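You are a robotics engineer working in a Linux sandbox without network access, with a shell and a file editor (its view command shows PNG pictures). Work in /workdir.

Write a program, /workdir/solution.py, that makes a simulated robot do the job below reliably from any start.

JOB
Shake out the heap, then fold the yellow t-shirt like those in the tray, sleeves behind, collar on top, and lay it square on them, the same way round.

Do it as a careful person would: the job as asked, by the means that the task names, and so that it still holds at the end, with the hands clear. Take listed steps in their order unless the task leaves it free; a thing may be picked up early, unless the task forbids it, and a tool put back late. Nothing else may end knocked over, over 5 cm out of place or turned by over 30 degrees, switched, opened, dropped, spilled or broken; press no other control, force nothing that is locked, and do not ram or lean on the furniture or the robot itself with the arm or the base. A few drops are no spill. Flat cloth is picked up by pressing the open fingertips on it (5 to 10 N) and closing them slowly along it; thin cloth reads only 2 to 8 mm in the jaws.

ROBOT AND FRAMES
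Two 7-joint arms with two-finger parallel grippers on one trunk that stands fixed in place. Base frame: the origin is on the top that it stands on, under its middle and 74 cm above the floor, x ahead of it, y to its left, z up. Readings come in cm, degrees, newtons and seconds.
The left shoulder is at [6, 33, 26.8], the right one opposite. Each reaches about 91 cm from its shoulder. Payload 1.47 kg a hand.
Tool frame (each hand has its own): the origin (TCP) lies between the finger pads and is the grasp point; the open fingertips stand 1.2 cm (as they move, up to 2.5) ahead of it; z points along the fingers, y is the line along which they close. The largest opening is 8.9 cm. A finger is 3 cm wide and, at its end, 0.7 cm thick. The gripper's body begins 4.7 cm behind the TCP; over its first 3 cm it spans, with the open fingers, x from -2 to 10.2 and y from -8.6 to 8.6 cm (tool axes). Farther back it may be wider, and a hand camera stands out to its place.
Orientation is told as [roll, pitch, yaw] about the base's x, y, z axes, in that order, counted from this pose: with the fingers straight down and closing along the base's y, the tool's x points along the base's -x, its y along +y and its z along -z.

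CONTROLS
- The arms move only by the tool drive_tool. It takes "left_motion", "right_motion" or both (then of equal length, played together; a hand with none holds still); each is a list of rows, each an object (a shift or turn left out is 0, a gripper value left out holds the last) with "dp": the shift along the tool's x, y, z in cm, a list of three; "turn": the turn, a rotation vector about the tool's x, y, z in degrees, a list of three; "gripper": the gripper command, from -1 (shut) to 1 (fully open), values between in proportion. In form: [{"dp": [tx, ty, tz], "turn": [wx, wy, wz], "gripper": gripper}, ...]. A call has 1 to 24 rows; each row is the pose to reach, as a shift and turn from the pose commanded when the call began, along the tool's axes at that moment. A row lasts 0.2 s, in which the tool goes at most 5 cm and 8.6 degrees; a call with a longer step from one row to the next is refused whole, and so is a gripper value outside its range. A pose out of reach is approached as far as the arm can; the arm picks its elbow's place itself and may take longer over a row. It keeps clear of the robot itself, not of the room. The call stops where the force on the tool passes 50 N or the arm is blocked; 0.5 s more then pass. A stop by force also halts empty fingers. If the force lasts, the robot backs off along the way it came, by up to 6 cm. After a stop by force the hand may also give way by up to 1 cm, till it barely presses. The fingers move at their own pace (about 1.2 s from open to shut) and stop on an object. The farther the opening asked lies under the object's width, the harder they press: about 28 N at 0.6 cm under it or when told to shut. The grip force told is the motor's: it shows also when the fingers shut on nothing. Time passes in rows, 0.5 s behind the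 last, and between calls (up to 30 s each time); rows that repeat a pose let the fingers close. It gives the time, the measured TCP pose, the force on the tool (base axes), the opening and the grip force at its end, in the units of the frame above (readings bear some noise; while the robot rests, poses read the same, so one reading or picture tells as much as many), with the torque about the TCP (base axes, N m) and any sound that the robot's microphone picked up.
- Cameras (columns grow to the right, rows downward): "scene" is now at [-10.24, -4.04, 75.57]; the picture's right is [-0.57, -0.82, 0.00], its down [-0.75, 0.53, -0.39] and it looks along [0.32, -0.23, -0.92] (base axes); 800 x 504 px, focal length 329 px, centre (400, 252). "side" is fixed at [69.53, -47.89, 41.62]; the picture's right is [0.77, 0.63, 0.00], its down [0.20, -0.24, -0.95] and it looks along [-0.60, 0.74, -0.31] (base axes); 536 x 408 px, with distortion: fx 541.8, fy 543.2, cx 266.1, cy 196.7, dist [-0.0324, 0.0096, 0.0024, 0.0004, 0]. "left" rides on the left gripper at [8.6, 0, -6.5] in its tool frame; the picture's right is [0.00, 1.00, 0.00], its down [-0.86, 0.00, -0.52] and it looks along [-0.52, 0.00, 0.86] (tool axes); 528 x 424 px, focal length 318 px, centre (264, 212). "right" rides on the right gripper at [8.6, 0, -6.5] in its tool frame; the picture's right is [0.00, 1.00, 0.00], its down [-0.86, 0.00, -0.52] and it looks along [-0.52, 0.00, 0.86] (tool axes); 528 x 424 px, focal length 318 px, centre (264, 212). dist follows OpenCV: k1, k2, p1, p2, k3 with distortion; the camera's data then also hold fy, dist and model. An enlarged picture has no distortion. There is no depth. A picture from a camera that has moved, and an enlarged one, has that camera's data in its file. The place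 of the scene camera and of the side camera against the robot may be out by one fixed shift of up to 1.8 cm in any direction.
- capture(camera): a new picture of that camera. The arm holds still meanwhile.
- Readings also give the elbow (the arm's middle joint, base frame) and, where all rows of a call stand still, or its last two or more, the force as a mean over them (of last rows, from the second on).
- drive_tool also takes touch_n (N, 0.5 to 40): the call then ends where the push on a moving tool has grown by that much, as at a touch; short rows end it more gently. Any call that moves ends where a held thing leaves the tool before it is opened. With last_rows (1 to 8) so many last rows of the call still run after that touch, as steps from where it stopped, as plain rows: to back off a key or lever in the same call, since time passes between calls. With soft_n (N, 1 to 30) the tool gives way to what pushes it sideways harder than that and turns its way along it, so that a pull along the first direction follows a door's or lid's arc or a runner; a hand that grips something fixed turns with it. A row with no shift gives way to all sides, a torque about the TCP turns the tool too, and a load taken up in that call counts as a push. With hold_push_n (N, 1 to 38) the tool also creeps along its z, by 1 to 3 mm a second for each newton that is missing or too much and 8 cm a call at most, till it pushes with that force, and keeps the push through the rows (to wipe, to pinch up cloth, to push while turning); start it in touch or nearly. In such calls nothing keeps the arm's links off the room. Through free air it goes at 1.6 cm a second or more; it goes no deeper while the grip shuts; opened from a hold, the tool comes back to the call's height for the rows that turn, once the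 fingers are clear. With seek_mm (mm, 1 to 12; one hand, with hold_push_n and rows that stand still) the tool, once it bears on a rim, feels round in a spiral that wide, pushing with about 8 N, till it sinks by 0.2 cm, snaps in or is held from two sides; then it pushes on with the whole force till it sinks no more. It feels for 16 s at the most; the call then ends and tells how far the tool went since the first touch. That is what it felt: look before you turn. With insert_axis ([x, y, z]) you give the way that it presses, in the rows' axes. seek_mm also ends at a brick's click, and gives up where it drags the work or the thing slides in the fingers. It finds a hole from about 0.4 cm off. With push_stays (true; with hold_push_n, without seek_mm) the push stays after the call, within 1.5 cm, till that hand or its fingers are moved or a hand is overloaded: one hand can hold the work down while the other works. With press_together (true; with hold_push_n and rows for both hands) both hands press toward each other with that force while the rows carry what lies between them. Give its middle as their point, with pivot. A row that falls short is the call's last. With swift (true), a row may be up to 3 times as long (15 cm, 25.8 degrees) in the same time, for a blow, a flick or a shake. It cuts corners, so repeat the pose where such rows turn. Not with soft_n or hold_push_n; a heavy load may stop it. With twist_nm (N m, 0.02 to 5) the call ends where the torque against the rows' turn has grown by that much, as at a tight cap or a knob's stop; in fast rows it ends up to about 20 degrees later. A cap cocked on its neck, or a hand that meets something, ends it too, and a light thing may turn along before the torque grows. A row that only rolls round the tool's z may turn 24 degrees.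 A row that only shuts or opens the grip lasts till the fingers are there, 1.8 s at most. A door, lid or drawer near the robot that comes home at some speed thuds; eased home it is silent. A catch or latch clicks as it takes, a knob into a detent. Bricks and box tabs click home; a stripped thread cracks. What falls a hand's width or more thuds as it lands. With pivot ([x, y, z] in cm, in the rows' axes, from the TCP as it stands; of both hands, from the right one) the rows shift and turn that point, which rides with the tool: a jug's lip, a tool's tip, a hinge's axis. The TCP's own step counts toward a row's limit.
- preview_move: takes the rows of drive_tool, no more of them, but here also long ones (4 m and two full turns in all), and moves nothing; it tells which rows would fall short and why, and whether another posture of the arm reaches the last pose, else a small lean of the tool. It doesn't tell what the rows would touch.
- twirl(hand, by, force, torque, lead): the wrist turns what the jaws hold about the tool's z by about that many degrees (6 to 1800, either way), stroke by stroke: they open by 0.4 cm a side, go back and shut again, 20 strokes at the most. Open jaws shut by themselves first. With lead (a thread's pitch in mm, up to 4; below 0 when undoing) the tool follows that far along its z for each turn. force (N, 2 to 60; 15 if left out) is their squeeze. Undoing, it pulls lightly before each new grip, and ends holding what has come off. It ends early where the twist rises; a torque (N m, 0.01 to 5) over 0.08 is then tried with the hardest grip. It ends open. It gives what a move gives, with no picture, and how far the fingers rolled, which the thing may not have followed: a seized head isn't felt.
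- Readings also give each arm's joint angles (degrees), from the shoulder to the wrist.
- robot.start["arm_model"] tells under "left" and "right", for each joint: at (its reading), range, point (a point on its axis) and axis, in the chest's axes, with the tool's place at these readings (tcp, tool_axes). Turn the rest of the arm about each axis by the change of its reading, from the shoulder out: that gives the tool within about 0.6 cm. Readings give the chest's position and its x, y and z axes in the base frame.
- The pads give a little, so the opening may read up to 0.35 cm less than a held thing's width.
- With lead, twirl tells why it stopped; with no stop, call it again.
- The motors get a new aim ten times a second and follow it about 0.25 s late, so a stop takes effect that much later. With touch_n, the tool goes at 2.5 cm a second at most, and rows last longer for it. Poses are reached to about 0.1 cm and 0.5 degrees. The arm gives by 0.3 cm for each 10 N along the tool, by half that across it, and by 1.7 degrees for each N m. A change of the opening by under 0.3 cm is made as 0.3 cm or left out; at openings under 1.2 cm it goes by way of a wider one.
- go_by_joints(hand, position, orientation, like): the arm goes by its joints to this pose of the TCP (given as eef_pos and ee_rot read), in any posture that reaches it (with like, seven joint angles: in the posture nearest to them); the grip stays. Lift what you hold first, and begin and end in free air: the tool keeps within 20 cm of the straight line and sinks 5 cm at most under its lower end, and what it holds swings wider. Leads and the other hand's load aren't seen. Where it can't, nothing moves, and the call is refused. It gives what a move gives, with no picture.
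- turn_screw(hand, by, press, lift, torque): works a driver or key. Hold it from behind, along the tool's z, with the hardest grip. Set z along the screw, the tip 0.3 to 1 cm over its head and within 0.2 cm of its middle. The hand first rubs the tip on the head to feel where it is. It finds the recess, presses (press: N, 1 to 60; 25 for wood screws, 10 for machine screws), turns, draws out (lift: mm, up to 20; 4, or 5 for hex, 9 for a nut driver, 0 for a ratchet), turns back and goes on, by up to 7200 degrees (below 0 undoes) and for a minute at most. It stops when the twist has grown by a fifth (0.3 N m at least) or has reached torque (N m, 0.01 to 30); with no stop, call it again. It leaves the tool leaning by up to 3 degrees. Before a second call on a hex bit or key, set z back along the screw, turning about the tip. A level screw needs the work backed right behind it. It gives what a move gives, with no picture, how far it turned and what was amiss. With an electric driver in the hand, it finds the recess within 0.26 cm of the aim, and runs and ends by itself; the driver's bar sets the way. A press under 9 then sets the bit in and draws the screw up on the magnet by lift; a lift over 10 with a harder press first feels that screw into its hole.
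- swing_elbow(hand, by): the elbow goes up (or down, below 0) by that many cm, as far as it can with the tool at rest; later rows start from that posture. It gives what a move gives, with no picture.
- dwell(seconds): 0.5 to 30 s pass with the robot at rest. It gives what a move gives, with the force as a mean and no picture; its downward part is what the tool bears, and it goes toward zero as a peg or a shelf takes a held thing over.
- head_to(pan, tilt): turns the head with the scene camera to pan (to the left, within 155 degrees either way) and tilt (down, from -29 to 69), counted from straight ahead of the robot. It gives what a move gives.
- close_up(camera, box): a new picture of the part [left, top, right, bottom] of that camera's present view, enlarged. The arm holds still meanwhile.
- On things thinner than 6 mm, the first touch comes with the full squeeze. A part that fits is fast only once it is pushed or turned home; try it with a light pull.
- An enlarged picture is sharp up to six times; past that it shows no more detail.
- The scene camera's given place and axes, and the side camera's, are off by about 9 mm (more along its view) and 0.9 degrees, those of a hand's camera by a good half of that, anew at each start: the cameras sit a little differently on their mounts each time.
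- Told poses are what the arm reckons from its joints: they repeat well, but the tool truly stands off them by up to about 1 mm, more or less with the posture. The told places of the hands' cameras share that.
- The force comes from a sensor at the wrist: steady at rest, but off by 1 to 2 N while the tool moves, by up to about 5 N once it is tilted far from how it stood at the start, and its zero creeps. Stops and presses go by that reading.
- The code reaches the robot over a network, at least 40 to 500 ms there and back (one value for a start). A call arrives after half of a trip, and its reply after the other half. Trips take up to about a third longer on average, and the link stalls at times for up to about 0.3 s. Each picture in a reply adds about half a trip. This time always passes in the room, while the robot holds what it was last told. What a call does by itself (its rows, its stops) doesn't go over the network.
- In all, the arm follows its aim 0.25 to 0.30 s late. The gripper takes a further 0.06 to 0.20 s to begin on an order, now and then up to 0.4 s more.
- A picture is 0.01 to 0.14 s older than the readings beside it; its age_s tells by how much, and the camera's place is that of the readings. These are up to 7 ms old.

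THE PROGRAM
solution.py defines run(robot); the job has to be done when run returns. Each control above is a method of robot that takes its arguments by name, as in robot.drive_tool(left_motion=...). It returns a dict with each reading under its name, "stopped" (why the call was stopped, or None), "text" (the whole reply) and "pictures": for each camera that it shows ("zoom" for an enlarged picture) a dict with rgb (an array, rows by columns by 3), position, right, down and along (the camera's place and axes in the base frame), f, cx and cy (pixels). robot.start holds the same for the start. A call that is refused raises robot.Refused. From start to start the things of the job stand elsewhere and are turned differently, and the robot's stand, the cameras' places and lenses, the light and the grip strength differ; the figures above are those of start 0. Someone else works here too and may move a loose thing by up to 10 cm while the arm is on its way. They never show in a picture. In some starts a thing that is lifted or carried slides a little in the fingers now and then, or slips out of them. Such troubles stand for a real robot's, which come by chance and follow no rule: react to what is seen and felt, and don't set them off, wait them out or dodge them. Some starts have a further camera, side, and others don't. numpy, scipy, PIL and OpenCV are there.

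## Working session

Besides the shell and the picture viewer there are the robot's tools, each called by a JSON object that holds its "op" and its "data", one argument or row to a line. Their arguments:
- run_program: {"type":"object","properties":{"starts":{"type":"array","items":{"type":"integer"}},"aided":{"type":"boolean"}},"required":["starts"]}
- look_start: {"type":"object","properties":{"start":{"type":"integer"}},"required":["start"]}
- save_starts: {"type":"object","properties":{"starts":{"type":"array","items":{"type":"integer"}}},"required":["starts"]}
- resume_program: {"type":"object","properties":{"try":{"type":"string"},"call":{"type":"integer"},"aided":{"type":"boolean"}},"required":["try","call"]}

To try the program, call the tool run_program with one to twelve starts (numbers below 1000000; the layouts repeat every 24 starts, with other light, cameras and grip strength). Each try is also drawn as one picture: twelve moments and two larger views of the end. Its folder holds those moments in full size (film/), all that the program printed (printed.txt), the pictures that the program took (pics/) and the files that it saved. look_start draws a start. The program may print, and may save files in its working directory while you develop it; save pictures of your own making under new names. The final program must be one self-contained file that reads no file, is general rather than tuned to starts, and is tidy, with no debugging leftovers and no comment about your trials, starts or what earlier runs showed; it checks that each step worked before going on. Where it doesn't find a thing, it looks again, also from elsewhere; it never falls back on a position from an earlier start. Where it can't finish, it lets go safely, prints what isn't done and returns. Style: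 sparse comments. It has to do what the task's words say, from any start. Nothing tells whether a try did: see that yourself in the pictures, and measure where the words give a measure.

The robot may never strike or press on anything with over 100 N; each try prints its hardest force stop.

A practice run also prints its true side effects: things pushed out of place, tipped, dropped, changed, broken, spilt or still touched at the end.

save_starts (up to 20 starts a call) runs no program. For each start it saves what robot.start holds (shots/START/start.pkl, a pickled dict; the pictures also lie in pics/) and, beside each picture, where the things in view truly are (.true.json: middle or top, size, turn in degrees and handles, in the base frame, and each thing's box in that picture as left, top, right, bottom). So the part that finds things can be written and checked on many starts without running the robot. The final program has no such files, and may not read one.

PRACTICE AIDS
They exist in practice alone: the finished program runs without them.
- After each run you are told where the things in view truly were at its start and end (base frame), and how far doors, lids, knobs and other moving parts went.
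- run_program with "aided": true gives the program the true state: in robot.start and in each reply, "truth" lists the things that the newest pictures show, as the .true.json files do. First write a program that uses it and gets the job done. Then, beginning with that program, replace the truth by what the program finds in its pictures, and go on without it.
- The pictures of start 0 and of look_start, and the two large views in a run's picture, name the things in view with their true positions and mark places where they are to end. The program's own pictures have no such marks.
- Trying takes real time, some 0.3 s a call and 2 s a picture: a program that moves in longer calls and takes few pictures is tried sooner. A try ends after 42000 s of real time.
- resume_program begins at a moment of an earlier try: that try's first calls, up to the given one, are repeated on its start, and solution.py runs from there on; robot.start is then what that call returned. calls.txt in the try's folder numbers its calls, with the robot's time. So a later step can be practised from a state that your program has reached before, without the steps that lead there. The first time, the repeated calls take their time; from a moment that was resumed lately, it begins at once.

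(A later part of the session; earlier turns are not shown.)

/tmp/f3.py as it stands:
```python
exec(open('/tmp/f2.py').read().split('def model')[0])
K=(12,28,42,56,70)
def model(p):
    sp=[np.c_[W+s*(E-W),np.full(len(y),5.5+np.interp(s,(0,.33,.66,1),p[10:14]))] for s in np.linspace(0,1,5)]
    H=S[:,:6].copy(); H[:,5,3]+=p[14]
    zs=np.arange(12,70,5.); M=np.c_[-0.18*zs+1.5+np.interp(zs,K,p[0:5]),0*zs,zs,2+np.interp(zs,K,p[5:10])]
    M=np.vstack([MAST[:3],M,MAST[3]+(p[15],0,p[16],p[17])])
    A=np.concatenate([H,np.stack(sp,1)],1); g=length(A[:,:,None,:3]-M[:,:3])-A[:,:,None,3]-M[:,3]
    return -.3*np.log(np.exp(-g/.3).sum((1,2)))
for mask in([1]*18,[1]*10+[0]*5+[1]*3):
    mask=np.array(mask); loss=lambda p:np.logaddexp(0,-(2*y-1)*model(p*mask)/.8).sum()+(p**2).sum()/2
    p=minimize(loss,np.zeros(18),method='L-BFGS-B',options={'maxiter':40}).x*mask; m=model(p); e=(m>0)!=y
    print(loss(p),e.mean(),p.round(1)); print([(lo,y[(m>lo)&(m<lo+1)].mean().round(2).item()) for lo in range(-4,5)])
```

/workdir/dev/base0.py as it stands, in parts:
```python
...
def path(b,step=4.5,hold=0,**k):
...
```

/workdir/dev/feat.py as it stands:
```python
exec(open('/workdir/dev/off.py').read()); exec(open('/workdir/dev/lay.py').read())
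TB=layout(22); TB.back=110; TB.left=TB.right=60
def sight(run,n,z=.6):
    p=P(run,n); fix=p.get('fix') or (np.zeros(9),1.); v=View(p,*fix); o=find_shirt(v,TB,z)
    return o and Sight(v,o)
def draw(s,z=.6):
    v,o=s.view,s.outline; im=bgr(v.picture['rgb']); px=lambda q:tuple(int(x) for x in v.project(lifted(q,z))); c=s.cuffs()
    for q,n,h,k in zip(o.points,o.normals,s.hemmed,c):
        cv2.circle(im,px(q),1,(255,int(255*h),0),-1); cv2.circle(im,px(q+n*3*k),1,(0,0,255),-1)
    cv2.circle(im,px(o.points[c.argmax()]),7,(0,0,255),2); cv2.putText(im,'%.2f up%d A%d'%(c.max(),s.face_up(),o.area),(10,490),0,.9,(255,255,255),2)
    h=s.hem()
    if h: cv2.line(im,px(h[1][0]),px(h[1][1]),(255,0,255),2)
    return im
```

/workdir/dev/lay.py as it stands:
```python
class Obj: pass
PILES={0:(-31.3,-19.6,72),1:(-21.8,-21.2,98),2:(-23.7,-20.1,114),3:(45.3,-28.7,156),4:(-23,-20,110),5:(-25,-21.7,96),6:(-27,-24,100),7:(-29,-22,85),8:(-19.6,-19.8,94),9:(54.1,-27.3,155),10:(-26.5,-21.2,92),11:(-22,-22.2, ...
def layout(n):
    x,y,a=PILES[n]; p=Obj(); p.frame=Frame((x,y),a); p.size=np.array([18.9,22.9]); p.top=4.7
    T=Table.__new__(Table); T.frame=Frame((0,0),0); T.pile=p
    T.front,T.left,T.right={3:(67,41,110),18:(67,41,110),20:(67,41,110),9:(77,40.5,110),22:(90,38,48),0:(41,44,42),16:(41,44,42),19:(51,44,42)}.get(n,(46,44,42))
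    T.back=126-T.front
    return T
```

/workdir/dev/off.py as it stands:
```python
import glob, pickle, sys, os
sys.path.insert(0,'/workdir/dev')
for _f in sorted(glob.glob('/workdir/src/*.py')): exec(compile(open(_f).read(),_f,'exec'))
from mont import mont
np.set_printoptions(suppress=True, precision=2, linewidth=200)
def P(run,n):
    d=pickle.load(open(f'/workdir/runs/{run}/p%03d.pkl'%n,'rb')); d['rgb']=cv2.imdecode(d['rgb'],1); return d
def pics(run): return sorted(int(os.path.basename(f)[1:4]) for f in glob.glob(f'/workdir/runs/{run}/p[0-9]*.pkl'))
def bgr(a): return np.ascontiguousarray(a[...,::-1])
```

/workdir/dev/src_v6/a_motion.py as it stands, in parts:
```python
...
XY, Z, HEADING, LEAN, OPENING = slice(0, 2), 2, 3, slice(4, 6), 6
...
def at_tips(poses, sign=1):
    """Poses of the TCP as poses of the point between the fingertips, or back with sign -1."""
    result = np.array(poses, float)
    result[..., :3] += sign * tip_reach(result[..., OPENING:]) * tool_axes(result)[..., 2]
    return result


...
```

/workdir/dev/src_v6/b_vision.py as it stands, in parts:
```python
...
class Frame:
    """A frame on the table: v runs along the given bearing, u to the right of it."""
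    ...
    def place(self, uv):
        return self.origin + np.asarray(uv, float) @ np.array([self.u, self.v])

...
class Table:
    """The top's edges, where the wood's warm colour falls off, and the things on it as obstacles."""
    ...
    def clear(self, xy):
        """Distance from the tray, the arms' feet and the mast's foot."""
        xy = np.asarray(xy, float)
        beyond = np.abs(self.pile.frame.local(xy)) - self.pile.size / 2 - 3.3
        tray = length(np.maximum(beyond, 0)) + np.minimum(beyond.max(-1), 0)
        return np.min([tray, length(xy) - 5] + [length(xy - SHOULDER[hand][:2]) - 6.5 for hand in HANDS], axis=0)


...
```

```bash
cd /workdir && cat src/b_vision.py
```

```text
def disc(radius):
    return cv2.getStructuringElement(cv2.MORPH_ELLIPSE, (2 * max(int(radius), 1) + 1,) * 2)


def grid(x_range, y_range, step):
    return np.stack(np.meshgrid(np.arange(*x_range, step), np.arange(*y_range, step), indexing="ij"), -1)


class Frame:
    """A frame on the table: v runs along the given bearing, u to the right of it."""

    def __init__(self, origin, angle):
        self.origin, self.angle = np.array(origin, float), float(angle)
        self.u, self.v = direction(angle - 90), direction(angle)

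    def place(self, uv):
        return self.origin + np.asarray(uv, float) @ np.array([self.u, self.v])

    def local(self, xy):
        return (np.asarray(xy) - self.origin) @ np.array([self.u, self.v]).T

    def moved(self, along, across=0.0):
        return Frame(self.place((across, along)), self.angle)

    def toward(self, other, share):
        return Frame(self.origin + share * (other.origin - self.origin), self.angle + share * (other.angle - self.angle))


def between(left, right):
    """The frame midway between two points, with u toward the right one."""
    return Frame((left + right) / 2, wrap(bearing(right - left) + 90))


class View:
    """A head camera picture; the correction is a turn and shift on the mount and a fixed shift."""

    def __init__(self, picture, correction, gains=1.0):
        self.picture, self.gains = picture, gains
        axes = np.array([picture[key] for key in ("right", "down", "along")]).T
        self.axes = axes @ Rotation.from_rotvec(correction[:3], degrees=True).as_matrix()
        self.position = picture["position"] + axes @ correction[3:6] + correction[6:]
        self.focal, self.centre = picture["f"], np.array([picture["cx"], picture["cy"]])

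    @property
    def rgb(self):
        return (self.picture["rgb"] * self.gains / 255).astype(np.float32)

    def project(self, points):
        local = (np.asarray(points, float) - self.position) @ self.axes
        return self.centre + self.focal * local[..., :2] / np.maximum(local[..., 2:], 1.0)

    def unproject(self, pixels, z):
        rays = lifted((np.asarray(pixels) - self.centre) / self.focal, 1) @ self.axes.T
        return (self.position + rays * (z - self.position[2]) / np.minimum(rays[..., 2:], -0.01))[..., :2]

    def scale(self, point):
        return self.focal / ((np.asarray(point) - self.position) @ self.axes[:, 2])

    def sample(self, image, points, outside=0.0):
        pixels = self.project(points)
        return ndimage.map_coordinates(image.astype(np.float32), [pixels[..., 1], pixels[..., 0]],
                                       order=1, cval=outside)

    def colours(self):
        hue, saturation, value = cv2.split(cv2.cvtColor(cv2.GaussianBlur(self.rgb, (0, 0), 1), cv2.COLOR_RGB2HSV))
        lit = value > 0.12
        return {"yellow": lit & (hue > 37) & (hue < 68) & (saturation > 0.35) & (hue + 30 * saturation > 60),
                "shaded": lit & (hue > 31) & (hue < 68) & (hue + 30 * saturation > 56) & (saturation > 0.35),
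                "green": lit & (hue > 85) & (hue < 175) & (saturation > 0.12),
                "blue": lit & (hue > 190) & (hue < 250) & (saturation > 0.25),
                "red": (value > 0.4) & ((hue < 18) | (hue > 345)) & (saturation > 0.53)}

    def blobs(self, mask, z):
        """The outlines on the plane z of the mask's patches."""
        contours, _ = cv2.findContours(mask.astype(np.uint8), cv2.RETR_EXTERNAL, cv2.CHAIN_APPROX_NONE)
        shapes = [self.unproject(contour[:, 0], z) for contour in contours if len(contour) > 40]
        return [Outline(shape) for shape in shapes if length(shape).max() < 130]


class Outline:
    """A closed anticlockwise curve on the table, evenly sampled."""
    STEP = 0.25

    def __init__(self, points, smooth=1.0):
        points = np.asarray(points, float)
        area = cv2.contourArea(points.astype(np.float32), oriented=True)
        closed = np.vstack([points, points[:1]])[::1 if area > 0 else -1]
        run = np.r_[0, np.cumsum(length(np.diff(closed, axis=0)))]
        marks = np.linspace(0, run[-1], max(int(run[-1] / self.STEP), 8), endpoint=False)
        even = np.stack([np.interp(marks, run, column) for column in closed.T], -1)
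        self.points = ndimage.gaussian_filter1d(even, smooth, axis=0, mode="wrap")
        self.area = abs(area)
        moments = cv2.moments(self.points.astype(np.float32))
        self.centre = np.array([moments["m10"], moments["m01"]]) / max(moments["m00"], 1e-6)
        self.normals = self.outward(0.75)
        self.tree = cKDTree(self.points)

    def ahead(self, distance):
        return np.roll(self.points, -int(round(distance / self.STEP)), axis=0)

    def outward(self, span):
        return unit(self.ahead(span) - self.ahead(-span))[:, ::-1] * (1, -1)

    def bends(self, span):
        """The turn at each point, positive at outer corners."""
        return wrap(bearing(self.ahead(span) - self.points) - bearing(self.points - self.ahead(-span)))

    def outside(self, points):
        """Signed distance, positive outside."""
        distance, index = self.tree.query(points)
        return distance * np.sign(np.sum((points - self.points[index]) * self.normals[index], -1) + 1e-9)


class Head:
    def __init__(self, arms):
        self.arms = arms
        self.correction, self.gains = np.zeros(9), np.ones(3)
        self.sightings = []
        self.aim = self.wide = None

    def view(self, picture):
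        return View(picture, self.correction, self.gains)

    def look(self, pan=0.0, tilt=62.0):
        if self.aim != (pan, tilt):
            self.arms.call("head_to", pan=float(pan), tilt=float(tilt))
            self.aim = (pan, tilt)
        self.wide = self.arms.call("capture", camera="scene")["pictures"]["scene"]
        return self.view(self.wide)

    def shows(self, xy):
        pixels = self.view(self.wide).project(lifted(xy, 0.6))
        return np.all((pixels > 3) & (pixels < np.array(self.wide["rgb"].shape[1::-1]) - 4))

    def zoom(self, points, border):
        """An enlarged view of the points with a border in cm."""
        view, points = self.view(self.wide), np.atleast_2d(points)
        size = np.array(self.wide["rgb"].shape[1::-1])
        pixels = view.project(points)
        extent = np.ptp(pixels, axis=0) + 2 * border * view.scale(points.mean(0))
        half = size * np.clip((extent / size).max(), 1 / 5.5, 0.98) / 2
        middle = np.clip((pixels.min(0) + pixels.max(0)) / 2, half, size - half)
        box = [int(edge) for edge in (*(middle - half), *(middle + half))]
        return self.view(self.arms.call("close_up", camera="scene", box=box)["pictures"]["zoom"])

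    def balance_white(self):
        """Takes the white of the robot's own shoulders as neutral."""
        view = View(self.wide, self.correction)
        spots = np.vstack([lifted(grid((-2, 2), (-2, 2), 0.25).reshape(-1, 2) + SHOULDER[hand][:2], 30)
                           for hand in HANDS])
        white = np.array([np.median(view.sample(channel, spots)) for channel in cv2.split(view.rgb)])
        self.gains = np.clip(white.mean() / np.maximum(white, 0.01), 0.8, 1.25)

    def sight_fingertips(self, hand):
        """Finds the shut black fingertips and refits the camera's correction to the sightings that agree."""
        at = self.arms.at(hand)
        view = self.zoom(at_tips(at)[:3], 7)
        clearness, pixel = find_fingertips(view, at)
        if clearness < 0.6:
            return
        self.sightings.append((clearness, view.picture, at_tips(at)[:3], pixel))
        self.sightings.sort(key=lambda sighting: -sighting[0])
        while True:
            self.correction = least_squares(lambda guess: np.r_[self.misses(guess).ravel() / 0.1, guess / 1.5],
                                            np.zeros(9)).x
            if length(self.misses(self.correction)).max() < 0.25:
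                return
            self.sightings.pop()

    def misses(self, correction):
        views = [(View(picture, correction), tip, pixel) for _, picture, tip, pixel in self.sightings]
        return np.array([(view.project(tip) - pixel) / view.scale(tip) for view, tip, pixel in views])


def find_fingertips(view, at):
    """How clearly the colourless fingertips stand out, and at which pixel."""
    tip = at_tips(at)[:3]
    scale, expected = view.scale(tip), view.project(tip)
    reach = int(4 * scale)

    def silhouette(back):
        corners = [(x * wide, y * thick, z) for x in (-1, 1) for y in (-1, 1)
                   for wide, thick, z in ((1.3, 0.6, 0), (1.55, 0.7, -0.3), (1.55, 0.7, -back))]
        pixels = view.project(tip + np.array(corners) @ tool_axes(at).T) - expected + reach
        hull = cv2.convexHull(np.round(16 * pixels).astype(np.int32))
        return cv2.fillConvexPoly(np.zeros((2 * reach + 1,) * 2, np.uint8), hull, 1, shift=4)

    inner = silhouette(1.5)
    rim = cv2.dilate(inner, disc(0.5 * scale)) & ~silhouette(5.0)
    rgb = cv2.GaussianBlur(view.rgb, (0, 0), 1.5)
    colour = np.log(np.clip(np.ptp(rgb, axis=-1) + 0.3 * np.maximum(rgb.max(-1) - 0.3, 0), 0.05, 0.16))
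    contrast = cv2.filter2D(colour, -1, rim / rim.sum() - inner / inner.sum())
    rows, columns = np.indices(contrast.shape)
    contrast[np.hypot(columns - expected[0], rows - expected[1]) > 4.5 * scale] = 0
    _, best, _, pixel = cv2.minMaxLoc(contrast)
    return best, np.array(pixel, float)


class Table:
    """The top's edges, where the wood's warm colour falls off, and the things on it as obstacles."""

    def __init__(self, ahead, astern=None):
        def edge(view, angle, span, nearest):
            red, _, blue = cv2.split(cv2.GaussianBlur(view.rgb, (0, 0), 1))
            warmth = 0.7 * np.log(np.maximum(red - blue, 0.04)) + 0.3 * np.log(red + 0.02)
            lines = view.sample(warmth, lifted(Frame((0, 0), angle).place(grid(span, (nearest, 110), 0.5)), 0), np.nan)
            drops = ndimage.correlate1d(lines, np.clip(np.arange(7, -8, -1), -3, 3) / 18, axis=1)
            drop = np.percentile(np.nan_to_num(drops), 45, axis=0)
            found = np.flatnonzero((drop > 0.17) & (drop == ndimage.maximum_filter1d(drop, 21)))
            return nearest + found[0] / 2 if len(found) else 110.0

        self.front = edge(ahead, 0, (-28, 28), 25)
        self.left = edge(ahead, 90, (24, min(self.front, 60) - 1), 36)
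        self.right = edge(ahead, -90, (1 - min(self.front, 60), -24), 36)
        self.back = edge(astern, 180, (-20, 20), 55) if astern else 5.0
        self.pile = None

    def inside(self, xy):
        x, y = np.moveaxis(xy, -1, 0)
        return np.min([self.front - x, self.back + x, self.left - y, self.right + y], axis=0)

    def clear(self, xy):
        """Distance from the tray, the arms' feet and the mast's foot."""
        xy = np.asarray(xy, float)
        beyond = np.abs(self.pile.frame.local(xy)) - self.pile.size / 2 - 3.3
        tray = length(np.maximum(beyond, 0)) + np.minimum(beyond.max(-1), 0)
        return np.min([tray, length(xy) - 5] + [length(xy - SHOULDER[hand][:2]) - 6.5 for hand in HANDS], axis=0)


class Packet:
    """The rectangle round a folded shirt; v points to the end nearest the given bearing."""

    def __init__(self, outline, near):
        def bulk(angle):
            sides = np.abs(outline.normals @ direction(angle)) < 0.3
            base = outline.normals @ direction(angle) < -0.95
            return wrap(4 * (bearing(outline.outward(2.5)[sides | base]) - angle)) / 4

        angle = cv2.minAreaRect(outline.points.astype(np.float32))[2]
        angle += 90 * round(wrap(near - angle) / 90)
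        for _ in range(2):
            off = np.sort(bulk(angle))
            angle += off[len(off) // 5:len(off) - len(off) // 5].mean() if len(off) else 0
        local = Frame((0, 0), angle).local(outline.points)
        self.frame = Frame(Frame((0, 0), angle).place((local.min(0) + local.max(0)) / 2), angle)
        self.size = np.ptp(local, axis=0)
        self.outline = outline
        self.fill = outline.area / self.size.prod()

    def jut(self):
        """How far anything sticks out beyond the long sides."""
        u, v = self.frame.local(self.outline.points).T
        return self.size[0] / 2 - min(abs(np.median(u[(side * u > 0) & (abs(v) < 0.36 * self.size[1])])) for side in (-1, 1))

    def is_like(self, pile):
        print("packet", self.frame.origin, self.frame.angle, self.size, self.fill, self.jut())  # DEV
        return np.abs(self.size - pile.size).max() < TOLERANCE and self.fill > 0.815 and self.jut() < 1.35


def find_pile(view, z):
    """The top shirt of the pile, with v toward its collar: the end with the neck's hollow."""
    mask = cv2.morphologyEx(view.colours()["green"].astype(np.uint8), cv2.MORPH_OPEN, disc(1))
    for outline in view.blobs(cv2.morphologyEx(mask, cv2.MORPH_CLOSE, disc(2)), z):
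        _, size, angle = cv2.minAreaRect(outline.points.astype(np.float32))
        if min(size) > 14 and max(size) < 32 and outline.area > 0.75 * np.prod(size) and length(outline.centre) < 80:
            def hollow(packet):
                end = np.stack([np.linspace(-0.45, 0.45, 19), np.full(19, 0.5)], -1) * packet.size
                return outline.outside(packet.frame.place(end)).mean()
            lengthwise = angle + (90 if size[1] > size[0] else 0)
            return max((Packet(outline, lengthwise + turn) for turn in (0, 180)), key=hollow)
    return None


def find_shirt(view, table, z=0.6):
    """The shirt's outline; on the pile only its lit top counts, as the tray's wood resembles it in shade."""
    colours = view.colours()
    scale = view.focal / 80
    sure = cv2.morphologyEx(colours["yellow"].astype(np.uint8), cv2.MORPH_OPEN, disc(0.4 * scale))
    near = cv2.distanceTransform(1 - sure, cv2.DIST_L2, 3) < 2.5 * scale
    yellow = near & (colours["shaded"] | colours["blue"] | colours["red"]) if z < PILE_TOP else sure
    yellow = cv2.morphologyEx(yellow.astype(np.uint8), cv2.MORPH_CLOSE, disc(0.25 * scale))
    yellow = cv2.morphologyEx(yellow, cv2.MORPH_OPEN, disc(0.25 * scale))
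    found = [outline for outline in view.blobs(yellow, z) if outline.area > 80 and table.inside(outline.centre) > -8]

    def solid(outline):
        inner = outline.centre + np.multiply.outer((0.2, 0.4, 0.6), outline.points - outline.centre)
        return view.sample(sure, lifted(inner, z)).mean()

    return max((outline for outline in found if solid(outline) > 0.4), key=lambda o: o.area, default=None)


def hemmed(view, outline, z=0.6):
    """For each outline point, how clearly a stitch line runs along the edge a hem's width inside."""
    depths = np.arange(0.3, 2.8, 0.05)
    points = outline.points[:, None] - outline.outward(1.0)[:, None] * depths[:, None]
    profile = view.sample(np.log(view.rgb[..., :2].mean(-1) + 0.02), lifted(points, z))
    profile = ndimage.gaussian_filter(profile, (1.2, 1.0), mode=("wrap", "nearest"))
    groove = np.minimum(profile[:, :-12], profile[:, 12:]) - profile[:, 6:-6]
    depth = groove[:, 6:32].max(1)
    stitched = (depth > 0.07) & (depth < 0.45) & (np.abs(outline.bends(1.0)) < 35)
    return ndimage.uniform_filter1d(stitched.astype(float), 21, mode="wrap")


HALF_SHIRT = np.array([(0, 0), (15.9, 0), (15.9, 27.5), (18.9, 26), (24.5, 35.2), (13.4, 40.6),
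                       (6.2, 43), (4.8, 44), (0, 42)])
SHIRT = Outline(np.vstack([HALF_SHIRT, HALF_SHIRT[-2:0:-1] * (-1, 1)])).points[::4]
BODY = SHIRT[(np.abs(SHIRT[:, 0]) < 12.5) | (SHIRT[:, 1] < 24)]
PILE_TOP, TOLERANCE = 4.4, 2.3


class Sight:
    """The yellow shirt as one enlarged picture shows it."""

    def __init__(self, view, outline):
        self.view, self.outline = view, outline
        self.hemmed = hemmed(view, outline)

    def has_moved(self, view, table):
        """Whether a later view, in which the arms may hide some of the shirt, shows it elsewhere."""
        now = find_shirt(view, table)
        return now is not None and np.sum(self.outline.outside(now.points) > 1.8) * now.STEP > 8

    def on_pile(self, pile):
        """The folded shirt on the pile; it is thickest at its fold, and its far edges are seen at their top."""
        outline, pixels = self.outline, self.view.project(lifted(self.outline.points, PILE_TOP + 2))
        thickness = np.interp(pile.frame.local(outline.points)[:, 1], (-9, 5, 12), (2.6, 2.0, 0.4))
        far = np.sum(outline.outward(3) * unit(outline.points - self.view.position[:2]), -1)
        heights = PILE_TOP + 0.3 + thickness * (0.6 + 0.4 * np.clip(2 * far, -1, 1))
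        return Packet(Outline(self.view.unproject(pixels, heights[:, None])), pile.frame.angle)

    def chest_print(self):
        """The points, four to a square cm, at which the print on the chest shows."""
        points = grid((-30, 30), (-30, 30), 0.5).reshape(-1, 2) + self.outline.centre
        hull = Outline(cv2.convexHull(self.outline.points.astype(np.float32))[:, 0])
        points, colours = points[hull.outside(points) < 0], self.view.colours()
        return points[self.view.sample(colours["blue"] | colours["red"], lifted(points, 0.6)) > 0.5]

    def face_up(self):
        return len(self.chest_print()) > 45

    def cuffs(self):
        """For each outline point, how much it looks like the middle of a cuff that lies free."""
        outline = self.outline
        normals = outline.outward(1.5)

        def recedes(start, end):
            return np.clip(np.sum(unit(outline.ahead(start) - outline.ahead(end)) * normals, -1), 0, 0.85) / 0.85

        free = np.max([(0.4 + recedes(span, span + 2.5)) * (0.4 + recedes(-span, -span - 2.5)) for span in (4, 5.5)], 0)
        straight = 1 / (1 + (outline.bends(2.0) / 45) ** 2)
        outlying = length(outline.points - outline.centre)
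        outlying /= outlying.max()
        return ndimage.uniform_filter1d((self.hemmed + 0.2) * free / 2 * straight * outlying, 9, mode="wrap")

    def edge(self, index):
        return self.outline.points[index], self.outline.outward(1.5)[index]

    def edge_near(self, xy):
        return self.edge(self.outline.tree.query(xy)[1])

    def fit(self, frame, model, reach=6.0):
        """Slides the model onto the outline."""
        outline = self.outline
        for limit in np.geomspace(reach, 0.6, 24):
            points = frame.place(model)
            distance, index = outline.tree.query(points)
            weight = 1 / (1 + (distance / limit) ** 2)
            normals, arms = outline.normals[index], points - frame.origin
            slopes = np.c_[normals, np.radians(arms[:, 0] * normals[:, 1] - arms[:, 1] * normals[:, 0])]
            gaps = np.sum((outline.points[index] - points) * normals, -1)
            step = np.linalg.lstsq(np.vstack([slopes * weight[:, None], np.eye(3) / 2]),
                                   np.r_[gaps * weight, 0, 0, 0], rcond=None)[0]
            frame = Frame(frame.origin + step[:2], frame.angle + step[2])
        return frame

    def misfit(self, frame, model):
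        return np.abs(self.outline.outside(frame.place(model)))

    def hem_side(self, known=None):
        """The frame in the middle of a long, straight, hemmed stretch of the outline, if there is one."""
        outline, likely = self.outline, self.hemmed
        if known:
            likely = np.maximum(likely, np.all(np.abs(known.local(outline.points)) < (17, 2.5), -1))
        level = likely * (np.abs(outline.bends(3.0)) < 35)
        run = ndimage.uniform_filter1d(level, int(24 / outline.STEP), mode="wrap") * (np.abs(outline.bends(11)) < 30)
        middle = run.argmax()
        return Frame(outline.points[middle], bearing(-outline.outward(10)[middle])) if run[middle] > 0.55 else None

    def hem(self, known=None):
        """The shirt's frame and the two ends of its hem, if most of the hem lies straight."""
        frame = self.hem_side(known)
        if frame is None:
            return None
        near = np.roll(self.outline.points, 90 - self.outline.tree.query(frame.origin)[1], axis=0)[:180]
        start, end = (np.argmax(frame.local(near) @ (side, -1)) for side in (-1, 1))
        frame = between(near[start], near[end])
        straight = np.abs(frame.local(near[start:end])[:, 1]).max(initial=0) < 2.8
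        return (frame, near[[start, end]]) if straight and 21 < length(near[end] - near[start]) < 35 else None

    def outermost(self, frame, side, low, high):
        """The u, counted outward, and the v of the cloth's farthest point to one side between two heights."""
        local = frame.local(self.outline.points) * (side, 1)
        return max(local[(local[:, 1] > low) & (local[:, 1] < high)].tolist(), default=(0, low))

    def extent(self, frame, side, low, high):
        return self.outermost(frame, side, low, high)[0]
```

```bash
cd /workdir && cat src/c_moves.py; cat dev/build.sh; cat dev/f3.py; cat dev/ed.py
```

```text
class Grip:
    """A pinch at the cloth's edge: one finger stays on the cloth, the other sweeps the edge in."""

    def __init__(self, edge, normal, depth=2.1, lean=4.0, z=0.7):
        self.normal, self.lean, self.z = unit(normal), lean, z
        self.point = np.asarray(edge) - depth * self.normal
        self.opening = depth + 2.2

    def headings(self, hand):
        middle = azimuth(hand, self.point)
        turns = wrap(bearing(self.normal) + np.array([90, -90]) - middle)
        return middle + turns[np.abs(turns) < 168]

    def descent(self, heading):
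        xy = self.point + self.normal * self.opening / 2
        return [pose(xy, self.z + height, heading, self.lean * self.normal, self.opening) for height in (11, 3.5, 1, 0)]


class Move:
    """Grips, and stages of fingertip poses to follow from them, whose headings count from the grips'."""

    def __init__(self, grips, *stages):
        self.grips, self.stages = grips, stages

    def routes(self, starts):
        def posture(hand, heading):
            start, descent = at_tips(starts[hand]), self.grips[hand].descent(heading)
            onward = [altered(tip, heading=tip[HEADING] + heading) for stage in self.stages for tip in stage[hand]]
            return Posture(hand, [start] + swing(hand, start, descent[0]) + descent[1:] + onward)

        counts = [6, 1, 2] + [len(next(iter(stage.values()))) for stage in self.stages]
        choices = [[posture(hand, heading) for heading in grip.headings(hand)] for hand, grip in self.grips.items()]
        return [Route(starts, dict(zip(self.grips, postures)), counts) for postures in itertools.product(*choices)]


def fold_arc(start, end, height, raised=0.7, turn=0.0):
    """The way of an edge, held at the height raised, that is folded over from start to end."""
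    shares = np.linspace(0, 1, 9)[1:]
    rise = 0.37 * length(end - start) * np.abs(np.sin(np.pi * shares)) ** 0.9 * (1 - 0.3 * shares)
    heights = np.maximum(0.7 + shares * (height - 0.7) + rise, raised + shares * (height - raised))
    return [pose(start + share * (end - start), z, min(2 * share, 1) * turn) for share, z in zip(shares, heights)]


def drawing(start, shift):
    """Draws the cloth along by its edge, which is held higher than the tray's rim."""
    return [pose(start + share * shift, z, 0) for share, z in ((0.15, 2.5), (0.5, DRAW_HEIGHT), (1, DRAW_HEIGHT))]


# Distance from the end and height, as shares of the hanging length, that lay cloth down without a ruck.
LAYING = np.array([(1, 1.02), (0.78, 0.82), (0.52, 0.55), (0.28, 0.28), (0.1, 0.09), (0, 0)])
SHAKING = np.array([(8, -3), (8, -3), (-4, 1), (-4, 1)] * 2 + [(0, 0)] * 2)
DIAGONAL, DRAG, DRAW, DRAW_HEIGHT = 48, 6, 9, 5


def trailing(hand, start, line, turn):
    """One hand lifts the shirt clear from its start, then lays it out along the line's v."""
    rise = [altered(start, z=z) for z in (max(start[Z], 35), DIAGONAL + 11)]
    lay = [pose(line.place((0, DRAG + along)), 3 + up, turn) for along, up in LAYING * DIAGONAL]
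    return ({hand: [start] + rise + swing(hand, rise[-1], altered(lay[0], z=DIAGONAL + 8))},
            {hand: lay + [pose(line.origin, 1.5, turn)]})


def dragging(hand, grip, line):
    """Laying the shirt against the way that the gripped edge faced turns it over."""
    swung = azimuth(hand, line.place((0, DIAGONAL))) - azimuth(hand, grip.point)
    turn = swung + np.clip(wrap(line.angle - bearing(grip.normal) - swung), -100, 100)
    return Move({hand: grip}, *trailing(hand, pose(grip.point - 2 * grip.normal, 14, 0), line, turn))


class Hanger:
    """Two hands, the first on the side of -u, that hold cloth which hangs down from them by drop."""

    def __init__(self, points, width, drop, goal):
        self.sides = dict(zip(points, (-1, 1)))
        self.width, self.drop, self.goal, self.height = width, drop, goal, drop + 8
        self.spread = length(np.subtract(*points.values()))
        frame = between(*points.values())
        self.frame = Frame(frame.origin, goal.angle + wrap(frame.angle - goal.angle))

    def ways(self, stations):
        """Each station is a frame, a height and the hands' distance."""
        return {hand: [pose(frame.place((side * width / 2, 0)), z, frame.angle - self.frame.angle)
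                       for frame, z, width in stations] for hand, side in self.sides.items()}

    def lift(self, along):
        return self.ways([(self.frame.toward(self.goal.moved(along), far), high * self.height,
                           self.spread + far * (self.width - self.spread))
                          for far, high in ((0.08, 0.2), (0.25, 0.5), (0.5, 0.8), (0.75, 0.95), (1, 1))])

    def peel(self, along):
        """Up and over the cloth, then round to the goal."""
        up = [(self.frame.moved(far * self.drop), high * self.height, self.width)
              for far, high in ((0.05, 0.14), (0.28, 0.38), (0.6, 0.68), (0.7, 1))]
        return self.ways(up + [(up[-1][0].toward(self.goal.moved(along), share), self.height + 1, self.width)
                               for share in (0.25, 0.5, 0.75, 1)])

    def shake(self, along):
        return self.ways([(self.goal.moved(along + far), self.height + up, self.width) for far, up in SHAKING])

    def lay(self, trail, z=1.0):
        """Down to the goal; trail is the share of the cloth that is drawn out along its v, or against it."""
        return self.ways([(self.goal.moved(trail * far), z + up, self.width) for far, up in LAYING * self.drop])


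class Ground:
    """Finds where on the table the shirt has room and the hands can work upright."""

    def __init__(self, table, behind):
        self.table = table
        self.angle = 180 if behind else 0
        self.sides = dict(zip(HANDS[::-1] if behind else HANDS, (-1, 1)))
        self.frame = Frame((0, 0), self.angle)
        points = self.frame.place(grid((-48, 49), (0, 91), 3.0))
        self.leans = {}
        for hand in HANDS:
            tips = np.zeros(points.shape[:2] + (len(LEANS), 7))
            tips[..., XY], tips[..., HEADING], tips[..., LEAN] = points[:, :, None], azimuth(hand, points)[..., None], LEANS
            room = arm_room(hand, at_tips(tips.reshape(-1, 7), -1))[1].reshape(tips.shape[:-1])
            self.leans[hand] = np.min(length(LEANS) + 6 * np.maximum(3 - room, 0), -1)

    def effort(self, hand, xy):
        cells = (self.frame.local(np.atleast_2d(xy)) + (48, 0)).T / 3
        return (ndimage.map_coordinates(self.leans[hand], cells, order=1, cval=200) / 15) ** 2

    def crowding(self, xy):
        return np.sum(np.maximum([1 - self.table.inside(xy).min(), 1.5 - self.table.clear(xy).min()], 0) ** 2)

    def folding_places(self):
        """The frames where the shirt is spread, hem toward the robot, and where its first fold draws it to."""
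        near = -int(np.sign(self.frame.local(self.table.pile.frame.origin)[0]) < 0) or 1
        crossing = next(hand for hand, side in self.sides.items() if side == near)
        spread = np.vstack([BODY[::2], (22, 27), (-22, 27), (22, 36), (-22, 36)])
        drawn = np.c_[near * np.minimum(near * spread[:, 0], 13.5), spread[:, 1]]

        def twist(frame, hand, side):
            """Near its shoulder a hand on the hem has to turn its camera away from the other hand."""
            point = frame.place((7 * side, 0))
            turn = wrap(frame.angle - azimuth(hand, point)) - 90 * side
            return (max(abs(turn) - 148, 0) / 5) ** 2 * (length(point - SHOULDER[hand][:2]) < 40)

        def cost(frame):
            before = frame.moved(0, -near * DRAW)
            return (self.crowding(before.place(spread)) + self.crowding(frame.place(drawn))
                    + ((frame.angle - self.angle) / 30) ** 2 + (self.frame.local(frame.origin)[0] / 30) ** 2
                    + min(self.effort(crossing, frame.place((-16 * near, 3)))[0], 4)
                    + sum(self.effort(hand, frame.place(np.array([(8, -3), (7, 37)]) * (side, 1))).sum()
                          + self.effort(hand, before.place((side * 13.5, 0)))[0] + twist(frame, hand, side)
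                          for hand, side in self.sides.items()))

        origins = self.frame.place(grid((-18, 19), (15, 31), 1.5)).reshape(-1, 2)
        best = min((Frame(origin, self.angle + turn) for origin in origins for turn in range(-24, 25, 6)), key=cost)
        return best.moved(0, -near * DRAW), best

    def turning_place(self):
        """A crosswise frame for the shirt, in which either hand reaches either end of the hem."""
        def cost(frame):
            work = frame.place([(-13.5, 0), (13.5, 0)])
            return (self.crowding(frame.place(BODY[::2])) + sum(self.effort(hand, work).sum() for hand in HANDS)
                    + (length(self.frame.local(frame.place((0, 20))) - (0, 38)) / 20) ** 2)

        origins = self.frame.place(grid((-24, 25), (26, 52), 2.0)).reshape(-1, 2)
        return min((Frame(origin, self.angle + turn) for origin in origins for turn in (-90, 90)), key=cost)

    def dragging_line(self, hand):
        """The frame where this hand ends with the shirt trailing along v, toward the other hand."""
        footprint = np.vstack([grid((-10, 11), (12, 58), 5.0).reshape(-1, 2), (-4, -2), (4, -2)])

        def cost(line):
            return (self.crowding(line.place(footprint))
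                    + self.effort(hand, line.place([(0, 0), (0, DIAGONAL + DRAG)])).sum() / 2
                    + self.effort(OTHER[hand], line.place([(-7, 45), (7, 45)])).sum()
                    + (length(self.frame.local(line.place((0, 24))) - (0, 40)) / 20) ** 2)

        middles = self.frame.place(grid((-18, 19), (30, 60), 3.0)).reshape(-1, 2)
        return min((Frame(middle, self.angle + self.sides[hand] * turn).moved(-24)
                    for middle in middles for turn in range(60, 136, 10)), key=cost)


class Handler:
    """Takes hold of cloth, moves it and lets it go."""

    def __init__(self, arms):
        self.arms = arms
        self.failed = []

    def holds(self, hand):
        return self.arms.opening[hand] < 1 and self.arms.width(hand) > 0.08

    def check(self, hands):
        if not all(self.holds(hand) for hand in hands):
            raise Setback("the cloth is not in the fingers")

    def choose(self, moves, margin):
        """The easiest of the moves that the arms can do with the fingers upright enough to pinch."""
        plans = [(move, route) for move in moves for route in move.routes(self.arms.poses()) if route.margin > margin]
        plans.sort(key=lambda plan: plan[1].cost + 30 * sum(map(plan[1].resembles, self.failed)))
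        for move, route in plans[:5]:
            route = self.arms.vetted(route)
            if route and not any(posture.unfit[posture.chain].any() for posture in route.postures.values()):
                print("take margin", route.margin, {h[0]: w[-1] for h, w in route.stages[2].items()})  # DEV
                return move, route
        raise OutOfReach("the cloth is out of reach")

    def take(self, moves, margin, confirm=lambda: None):
        """Pinches the cloth, if confirm finds it still in place, and gives the ways of the move's stages."""
        move, route = self.choose(moves, margin)
        self.failed.append(route)
        self.arms.follow(route.stages[0], 8.0)
        for hand in move.grips:
            self.arms.spare_mast(hand)
        confirm()
        self.arms.follow(route.stages[1], 8.0)
        confirm()
        self.arms.follow(route.stages[2], touch_n=12)
        if any(self.arms.tip(hand)[Z] > grip.z + 1.5 for hand, grip in move.grips.items()):
            raise Setback("the fingers met something above the cloth")
        closing = {}
        for hand, grip in move.grips.items():
            at = self.arms.at(hand)
            shut = at_tips(altered(at_tips(at), xy=grip.point, opening=0), -1)
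            closing[hand] = [at + share * (altered(shut, z=at[Z]) - at) for share in np.r_[0, np.linspace(0, 1, 7)]]
        try:
            self.arms.follow(closing, hold_push_n=6)
        except Setback:
            self.arms.follow({hand: way[-1:] for hand, way in closing.items()})
        self.check(closing)
        self.failed.clear()
        print("widths", [self.arms.width(h) for h in closing])  # DEV
        return route.stages[3:]

    def carry(self, ways, step=4.0, **options):
        self.arms.follow(ways, step, **options)
        self.check(ways)

    def ways(self, *stages):
        """The ways for stages of fingertip poses whose headings count from the present ones."""
        postures = {hand: Posture(hand, [self.arms.tip(hand)] + [
            altered(tip, heading=tip[HEADING] + self.arms.at(hand)[HEADING]) for stage in stages for tip in stage[hand]])
            for hand in stages[0]}
        route = Route(self.arms.poses(), postures, [len(next(iter(stage.values()))) for stage in stages])
        return (self.arms.vetted(route) or route).stages

    def release(self, wipes, play=1.9):
        """Opens the fingers by the play and strokes the pinched edge out along the given shifts."""
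        tips = {}
        for hand, wipe in wipes.items():
            tip, opening = self.arms.tip(hand), self.arms.width(hand) + play
            hooked = max(-tip[LEAN] @ unit(wipe), 0) / 30
            tips[hand] = [pose(tip[XY] + far * np.asarray(wipe), tip[Z] + up + min(up, 1) * hooked, 0, opening=opening)
                          for far, up in ((0, 0.3), (0, 0.6), (0.6 - 0.15 * hooked, 1), (1, 3.3), (1, 11))]
        self.arms.follow(*self.ways(tips))

    def reach(self, tips, hands=HANDS):
        """Takes the hand that follows the fingertip poses best, either way round, to the first; gives the rest."""
        def route(hand, turn):
            way = [altered(tip, heading=tip[HEADING] + turn) for tip in tips]
            posture = Posture(hand, [self.arms.tip(hand)] + swing(hand, self.arms.tip(hand), way[0]) + way[1:])
            return Route(self.arms.poses(), {hand: posture}, [6, len(tips) - 1])

        routes = [route(hand, turn) for hand in hands for turn in range(-540, 541, 180)
                  if abs(tips[0][HEADING] + turn - azimuth(hand, tips[0])) < 160]
        best = self.arms.vetted(min(routes, key=lambda route: route.cost))
        if best is None or best.margin < 0:
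            raise OutOfReach("the cloth is out of reach")
        self.arms.follow(best.stages[0], 7.0)
        return best.stages[1]

    def pat(self, xy, heading, z):
        """Presses the cloth lightly down with the open fingertips."""
        way = self.reach([pose(xy, z + height, heading, opening=5) for height in (12, 5.5, 0.3)])
        (hand, (above, down)), = way.items()
        self.arms.follow({hand: [above]})
        self.arms.follow({hand: [down]}, touch_n=3)
        self.arms.follow({hand: [altered(above, z=above[Z] + 4)]})


#!/bin/bash
# build.sh [experiment file]; without one, builds the clean program
cd /workdir
if [ -z "$1" ]; then cat src/*.py | grep -v "# DEV" > solution.py; else
(cat src/*.py dev/hook.py; python3 dev/ids.py; cat "$@"; cat <<'X'

def run(robot):
    out=sys.stdout; sys.stdout=open('log.txt','w',buffering=1)
    try: experiment(Logged(robot))
    except Exception:
        import traceback; traceback.print_exc(file=sys.stdout)
    sys.stdout.close(); sys.stdout=out
X
) > solution.py; fi
python3 -c "import ast;ast.parse(open('solution.py').read())"
VAR={}
def skip(stage): return False
def checkpoint(J,stage):
    if time.time()-J.arms.robot.t0>VAR.get('limit',7000): raise KeyboardInterrupt
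def restart(J):
    if VAR.get('once'): raise KeyboardInterrupt
def finish(robot):
    print('END',[(t['name'],t['centre'],t.get('corners'),t.get('top_z')) for t in robot.dwell(seconds=.5).get('truth',[]) if 'yellow' in t['name'] or 'green' in t['name']])
main=run
def experiment(robot):
    try: main(robot)
    except KeyboardInterrupt: print('TIME')
    finish(robot)
def sub(f,*pairs):
    p='/workdir/src/'+{'a':'a_motion','b':'b_vision','c':'c_moves','d':'d_job'}[f]+'.py'; s=open(p).read()
    for a,b in zip(pairs[::2],pairs[1::2]):
        if isinstance(a,tuple):
            i=s.index(a[0]); j=s.index(a[1],i+1); s=s[:i]+b+s[j:]
        else:
            assert s.count(a)==1,(s.count(a),a); s=s.replace(a,b)
    open(p,'w').write(s)
```

```bash
cd /workdir && diff -r src dev/src_v6 | head -5; cat dev/gm.py | head -60; cat dev/mock.py | head -120; cat dev/hook.py | head -80
```

```text
exec(open('/workdir/dev/feat.py').read())
import re
ring0=grid((-24,24),(-26,26),0.5).reshape(-1,2)
for pre in sys.argv[1:]:
  for d in sorted(glob.glob('/workdir/runs/'+pre+'*'),key=lambda x:int(x.split('start')[1])):
    r=os.path.basename(d); T=None; out=[]; mv=[]
    for l in open(d+'/log.txt'):
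        if l[0]=='#':
            n=int(l.split()[0][1:])
            if T and ' capture ' in l:
                p=P(r,n); v=View(p,*p['fix']); g=v.colours()['green']
                def cnt(F):
                    q=F.place(ring0[(np.abs(ring0)-pile.size/2).max(1)>2.5]); q=q[T.inside(q)>3]
                    return int(np.sum(v.sample(g,lifted(q,PILE_TOP))>.5)/4)
                out.append((cnt(pile.frame),n)); mv.append(cnt(pile.frame.moved(0,5)))
            continue
        f=[float(x) for x in re.findall(r'-?\d+\.?\d*',l)]
        if l.startswith('pile '): pile=Obj(); pile.frame=Frame(f[:2],f[2]); pile.size=np.array(f[3:5])
        if l.startswith('table '): T=Table.__new__(Table); T.front,T.back,T.left,T.right=f[:4]
    print(r,sorted(out)[-3:],mv[-5:],flush=True)
# smoke test: kinematic robot, synthetic outlines for the folding stages
exec(open('/workdir/dev/feat.py').read()); exec(open('/workdir/dev/f3.py').read())
import time
def checkpoint(J,s): pass
class Mock:
    class Refused(Exception): pass
    def __init__(s):
        s.st=pickle.load(open('/workdir/shots/7/start.pkl','rb')); s.start=dict(s.st); s.pan=0; s.n=0; s.h={h:180*-SIDE[h] for h in HANDS}
    def r(s): return dict(s.st,text='',stopped=None)
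    def set(s,h,p,A):
        s.st[h+'_eef_pos']=p; s.st[h+'_ee_rot']=Rotation.from_matrix(A@TOOL_DOWN).as_euler('xyz',degrees=True); s.h[h]+=wrap(bearing(A[:,0])-s.h[h])
        s.st[h+'_joint angles']=[0]*6+[SIDE[h]*(s.h[h]-azimuth(h,p))]
    def drive_tool(s,**k):
        s.n+=1
        for h in HANDS:
            if h+'_motion' in k:
                A=Rotation.from_euler('xyz',s.st[h+'_ee_rot'],degrees=True).as_matrix()@TOOL_DOWN; p=np.array(s.st[h+'_eef_pos']); m=k[h+'_motion']; assert len(m)<=24
                d=np.diff([[0,0,0]]+[r['dp'] for r in m],axis=0); R=Rotation.from_rotvec([[0,0,0]]+[r['turn'] for r in m],degrees=True); f=3 if k.get('swift') else 1
                assert length(d).max()<5*f and np.degrees((R[:-1].inv()*R[1:]).magnitude()).max()<8.6*f
                for r in m[:1] if k.get('touch_n',9)<5 else m: s.set(h,p+A@r['dp'],A@Rotation.from_rotvec(r['turn'],degrees=True).as_matrix()); s.st[h+'_width']=max((r['gripper']+1)*4.45,.7)
        return dict(s.r(),stopped='slip' if s.n in FAIL or k.get('touch_n',9)<5 else None)
    def head_to(s,pan,tilt): s.pan=pan; return s.r()
    def capture(s,camera): return {'pictures':{'scene':P('024_start7',{0:26,155:74,-155:21}[s.pan])}}
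    def close_up(s,camera,box): return {'pictures':{'zoom':P('024_start7',{0:27,155:75,-155:22}[s.pan])}}
    def __getattr__(s,n): return lambda **k:s.r()
FAIL=[int(x) for x in sys.argv[1:]]
seq=[27,38,48,62,62]
def see(J,z=.6,near=None):
    if seq: return sight('024_start7',seq.pop(0))
    v=sight('024_start7',75).view; see.n+=1; M=SHIRT.copy()
    if see.n>3: M[:,0]=np.maximum(M[:,0],-9.6)
    if see.n>4: M[:,0]=np.minimum(M[:,0],9.6)
    if see.n>6: M[:,1]=np.maximum(M[:,1],21)
    return Sight(v,Outline((J.table.pile.frame.moved(-32.5) if z>3 else J.shirt or J.spreading).place(M)))
see.n=0; Job.see=see; Sight.has_moved=lambda *a:False; Head.sight_fingertips=lambda *a:None; Head.misses=lambda *a:[0]
VAR['pat']=1; t=time.time(); main(Mock()); print(time.time()-t)

import time, pickle, sys
np.set_printoptions(suppress=True, precision=1, linewidth=200)
class Logged:
    def __init__(s, robot):
        s.r=robot; s.start=robot.start; s.Refused=robot.Refused; s.n=0; s.t0=time.time(); s.tr=None
    def __getattr__(s, name):
        def f(**k):
            s.n+=1
            try: o=getattr(s.r,name)(**k)
            except s.Refused as e:
                print(s.n,name,'REFUSED',e); raise
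            ex={a:b for a,b in k.items() if not a.endswith('_motion') and a not in('like','position','orientation')}
            nr=[len(b) for a,b in k.items() if a.endswith('_motion')]
            print('#%d'%s.n,name,nr[:1],ex,'T%.0f'%(time.time()-s.t0),'t',o.get('t'),o.get('stopped') or '',o['text'][:260] if name=='preview_move' else '',flush=True)
            if 'left_eef_pos' in o:
                for h in HANDS:
                    if h+'_motion' in k or k.get('hand')==h:
                        print('    ',h[0],*[o[h+q] for q in('_eef_pos','_ee_rot','_ft_force','_width','_finger_force')],np.round(o[h+'_joint angles']).astype(int))
                for l in o['text'].split('\n'):
                    if not l.startswith(('t:','left_','right_','chest','head','left joints','right joints')): print('     !',l[:300])
            for t in o.get('truth',[]):
                if 'yellow' in t['name'] and name=='drive_tool':
                    q=str([t.get(a) for a in('own_corners','neck','lies_open','top_z')])
                    if q!=s.tr: print('     T',q)
                    s.tr=q
            for c,p in o.get('pictures',{}).items():
                d=dict(p); d['rgb']=cv2.imencode('.png',p['rgb'])[1]; d['truth']=o.get('truth'); d['fix']=globals().get('FIX',lambda:None)()
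                pickle.dump(d,open('p%03d.pkl'%s.n,'wb'))
            return o
        return f
```

```bash
cd /workdir && cat dev/feat.py | head -30; cat > dev/fc.py <<'E'
exec(open('/workdir/dev/feat.py').read())
import re
for pre in sys.argv[1:]:
  for d in sorted(glob.glob('/workdir/runs/'+pre+'*'),key=lambda x:int(x.split('start')[1])):
    r=os.path.basename(d); T=Table.__new__(Table); out=[]; st=''; W=[]
    for l in open(d+'/log.txt'):
        if l[0] in '# ': continue
        f=[float(x) for x in re.findall(r'-?\d+\.?\d*',l)]
        if l.startswith('STAGE'): st=l.split()[1]
        if l.startswith('pile '): pile=Obj(); pile.frame=Frame(f[:2],f[2]); pile.size=np.array(f[3:5]); T.pile=pile
        if l.startswith('widths'): W+=f
        if l.startswith('take margin'):
            for p in np.reshape(f[1:],(-1,7)):
                t=at_tips(p); q=Frame(t[XY],t[HEADING]).place([(u*(t[6]/2+.7),v) for u in(-1,1) for v in(-1.5,1.5)])
                out.append((round(float(T.clear(q).min()),1),st[:7]))
    print(r,sorted(out)[:3],sorted(W)[:3],max(W))
E
python3 dev/fc.py 038 039 040 | head -40
```

```text
exec(open('/workdir/dev/off.py').read()); exec(open('/workdir/dev/lay.py').read())
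TB=layout(22); TB.back=110; TB.left=TB.right=60
def sight(run,n,z=.6):
    p=P(run,n); fix=p.get('fix') or (np.zeros(9),1.); v=View(p,*fix); o=find_shirt(v,TB,z)
    return o and Sight(v,o)
def draw(s,z=.6):
    v,o=s.view,s.outline; im=bgr(v.picture['rgb']); px=lambda q:tuple(int(x) for x in v.project(lifted(q,z))); c=s.cuffs()
    for q,n,h,k in zip(o.points,o.normals,s.hemmed,c):
        cv2.circle(im,px(q),1,(255,int(255*h),0),-1); cv2.circle(im,px(q+n*3*k),1,(0,0,255),-1)
    cv2.circle(im,px(o.points[c.argmax()]),7,(0,0,255),2); cv2.putText(im,'%.2f up%d A%d'%(c.max(),s.face_up(),o.area),(10,490),0,.9,(255,255,255),2)
    h=s.hem()
    if h: cv2.line(im,px(h[1][0]),px(h[1][1]),(255,0,255),2)
    return im
038_start36 [(7.0, 'fold_in'), (13.2, 'stack'), (17.0, 'fold_in')] [0.24, 0.4, 0.4] 0.84
039_start336 [(5.7, 'shake_o'), (7.3, 'fold_si'), (8.7, 'stack')] [0.2, 0.27, 0.27] 0.85
039_start339 [(6.7, 'fold_si'), (8.6, 'shake_o'), (10.6, 'shake_o')] [0.24, 0.28, 0.28] 0.43
039_start342 [(4.8, 'fold_si'), (6.3, 'fold_in'), (9.3, 'stack')] [0.25, 0.29, 0.29] 0.76
039_start344 [(4.0, 'fold_si'), (6.4, 'shake_o'), (6.7, 'fold_in')] [0.21, 0.28, 0.28] 0.81
039_start345 [(3.2, 'shake_o'), (7.2, 'fold_si'), (8.0, 'stack')] [0.22, 0.22, 0.22] 0.81
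039_start348 [(5.7, 'fold_si'), (8.2, 'fold_in'), (9.2, 'shake_o')] [0.22, 0.22, 0.22] 0.78
039_start351 [(5.7, 'fold_si'), (7.5, 'stack'), (8.1, 'fold_in')] [0.25, 0.25, 0.28] 0.81
039_start352 [(5.0, 'shake_o'), (5.6, 'fold_si'), (8.1, 'fold_in')] [0.23, 0.23, 0.23] 0.4
039_start354 [(4.6, 'shake_o'), (5.5, 'fold_si'), (8.4, 'fold_si')] [0.19, 0.24, 0.29] 0.79
039_start356 [(0.9, 'fold_si'), (8.8, 'shake_o'), (10.4, 'fold_in')] [0.16, 0.24, 0.28] 0.36
039_start358 [(4.1, 'shake_o'), (8.6, 'shake_o'), (9.1, 'fold_si')] [0.23, 0.23, 0.23] 0.81
039_start359 [(5.3, 'fold_si'), (7.6, 'fold_si'), (8.2, 'fold_in')] [0.25, 0.28, 0.28] 0.75
040_start360 [(5.4, 'shake_o'), (7.3, 'fold_si'), (9.0, 'stack')] [0.24, 0.24, 0.28] 0.84
040_start363 [(6.8, 'shake_o'), (8.2, 'fold_si'), (8.6, 'shake_o')] [0.23, 0.23, 0.26] 0.79
040_start366 [(5.1, 'fold_in'), (5.1, 'fold_si'), (8.4, 'stack')] [0.28, 0.28, 0.28] 0.78
040_start367 [(-4.0, 'fold_si'), (-2.0, 'fold_si'), (-1.9, 'fold_si')] [0.2, 0.25, 0.25] 3.11
040_start371 [(4.3, 'fold_si'), (6.6, 'fold_in'), (7.6, 'shake_o')] [0.28, 0.28, 0.28] 0.84
040_start375 [(-11.4, 'clear_p'), (5.1, 'fold_si'), (6.0, 'fold_si')] [0.27, 0.27, 0.27] 0.8
040_start376 [(4.0, 'shake_o'), (5.1, 'fold_si'), (8.0, 'fold_in')] [0.23, 0.23, 0.29] 0.81
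040_start378 [(5.2, 'shake_o'), (6.2, 'fold_si'), (6.5, 'fold_si')] [0.24, 0.27, 0.27] 0.81
040_start379 [(4.8, 'shake_o'), (5.8, 'fold_si'), (7.6, 'fold_in')] [0.24, 0.24, 0.29] 0.79
040_start380 [(2.4, 'fold_si'), (4.9, 'stack'), (5.0, 'shake_o')] [0.23, 0.23, 0.23] 0.83
040_start381 [(4.4, 'fold_si'), (6.5, 'fold_in'), (8.2, 'stack')] [0.23, 0.23, 0.27] 0.76
040_start387 [(6.4, 'shake_o'), (6.9, 'fold_si'), (8.6, 'stack')] [0.24, 0.29, 0.29] 0.84
```

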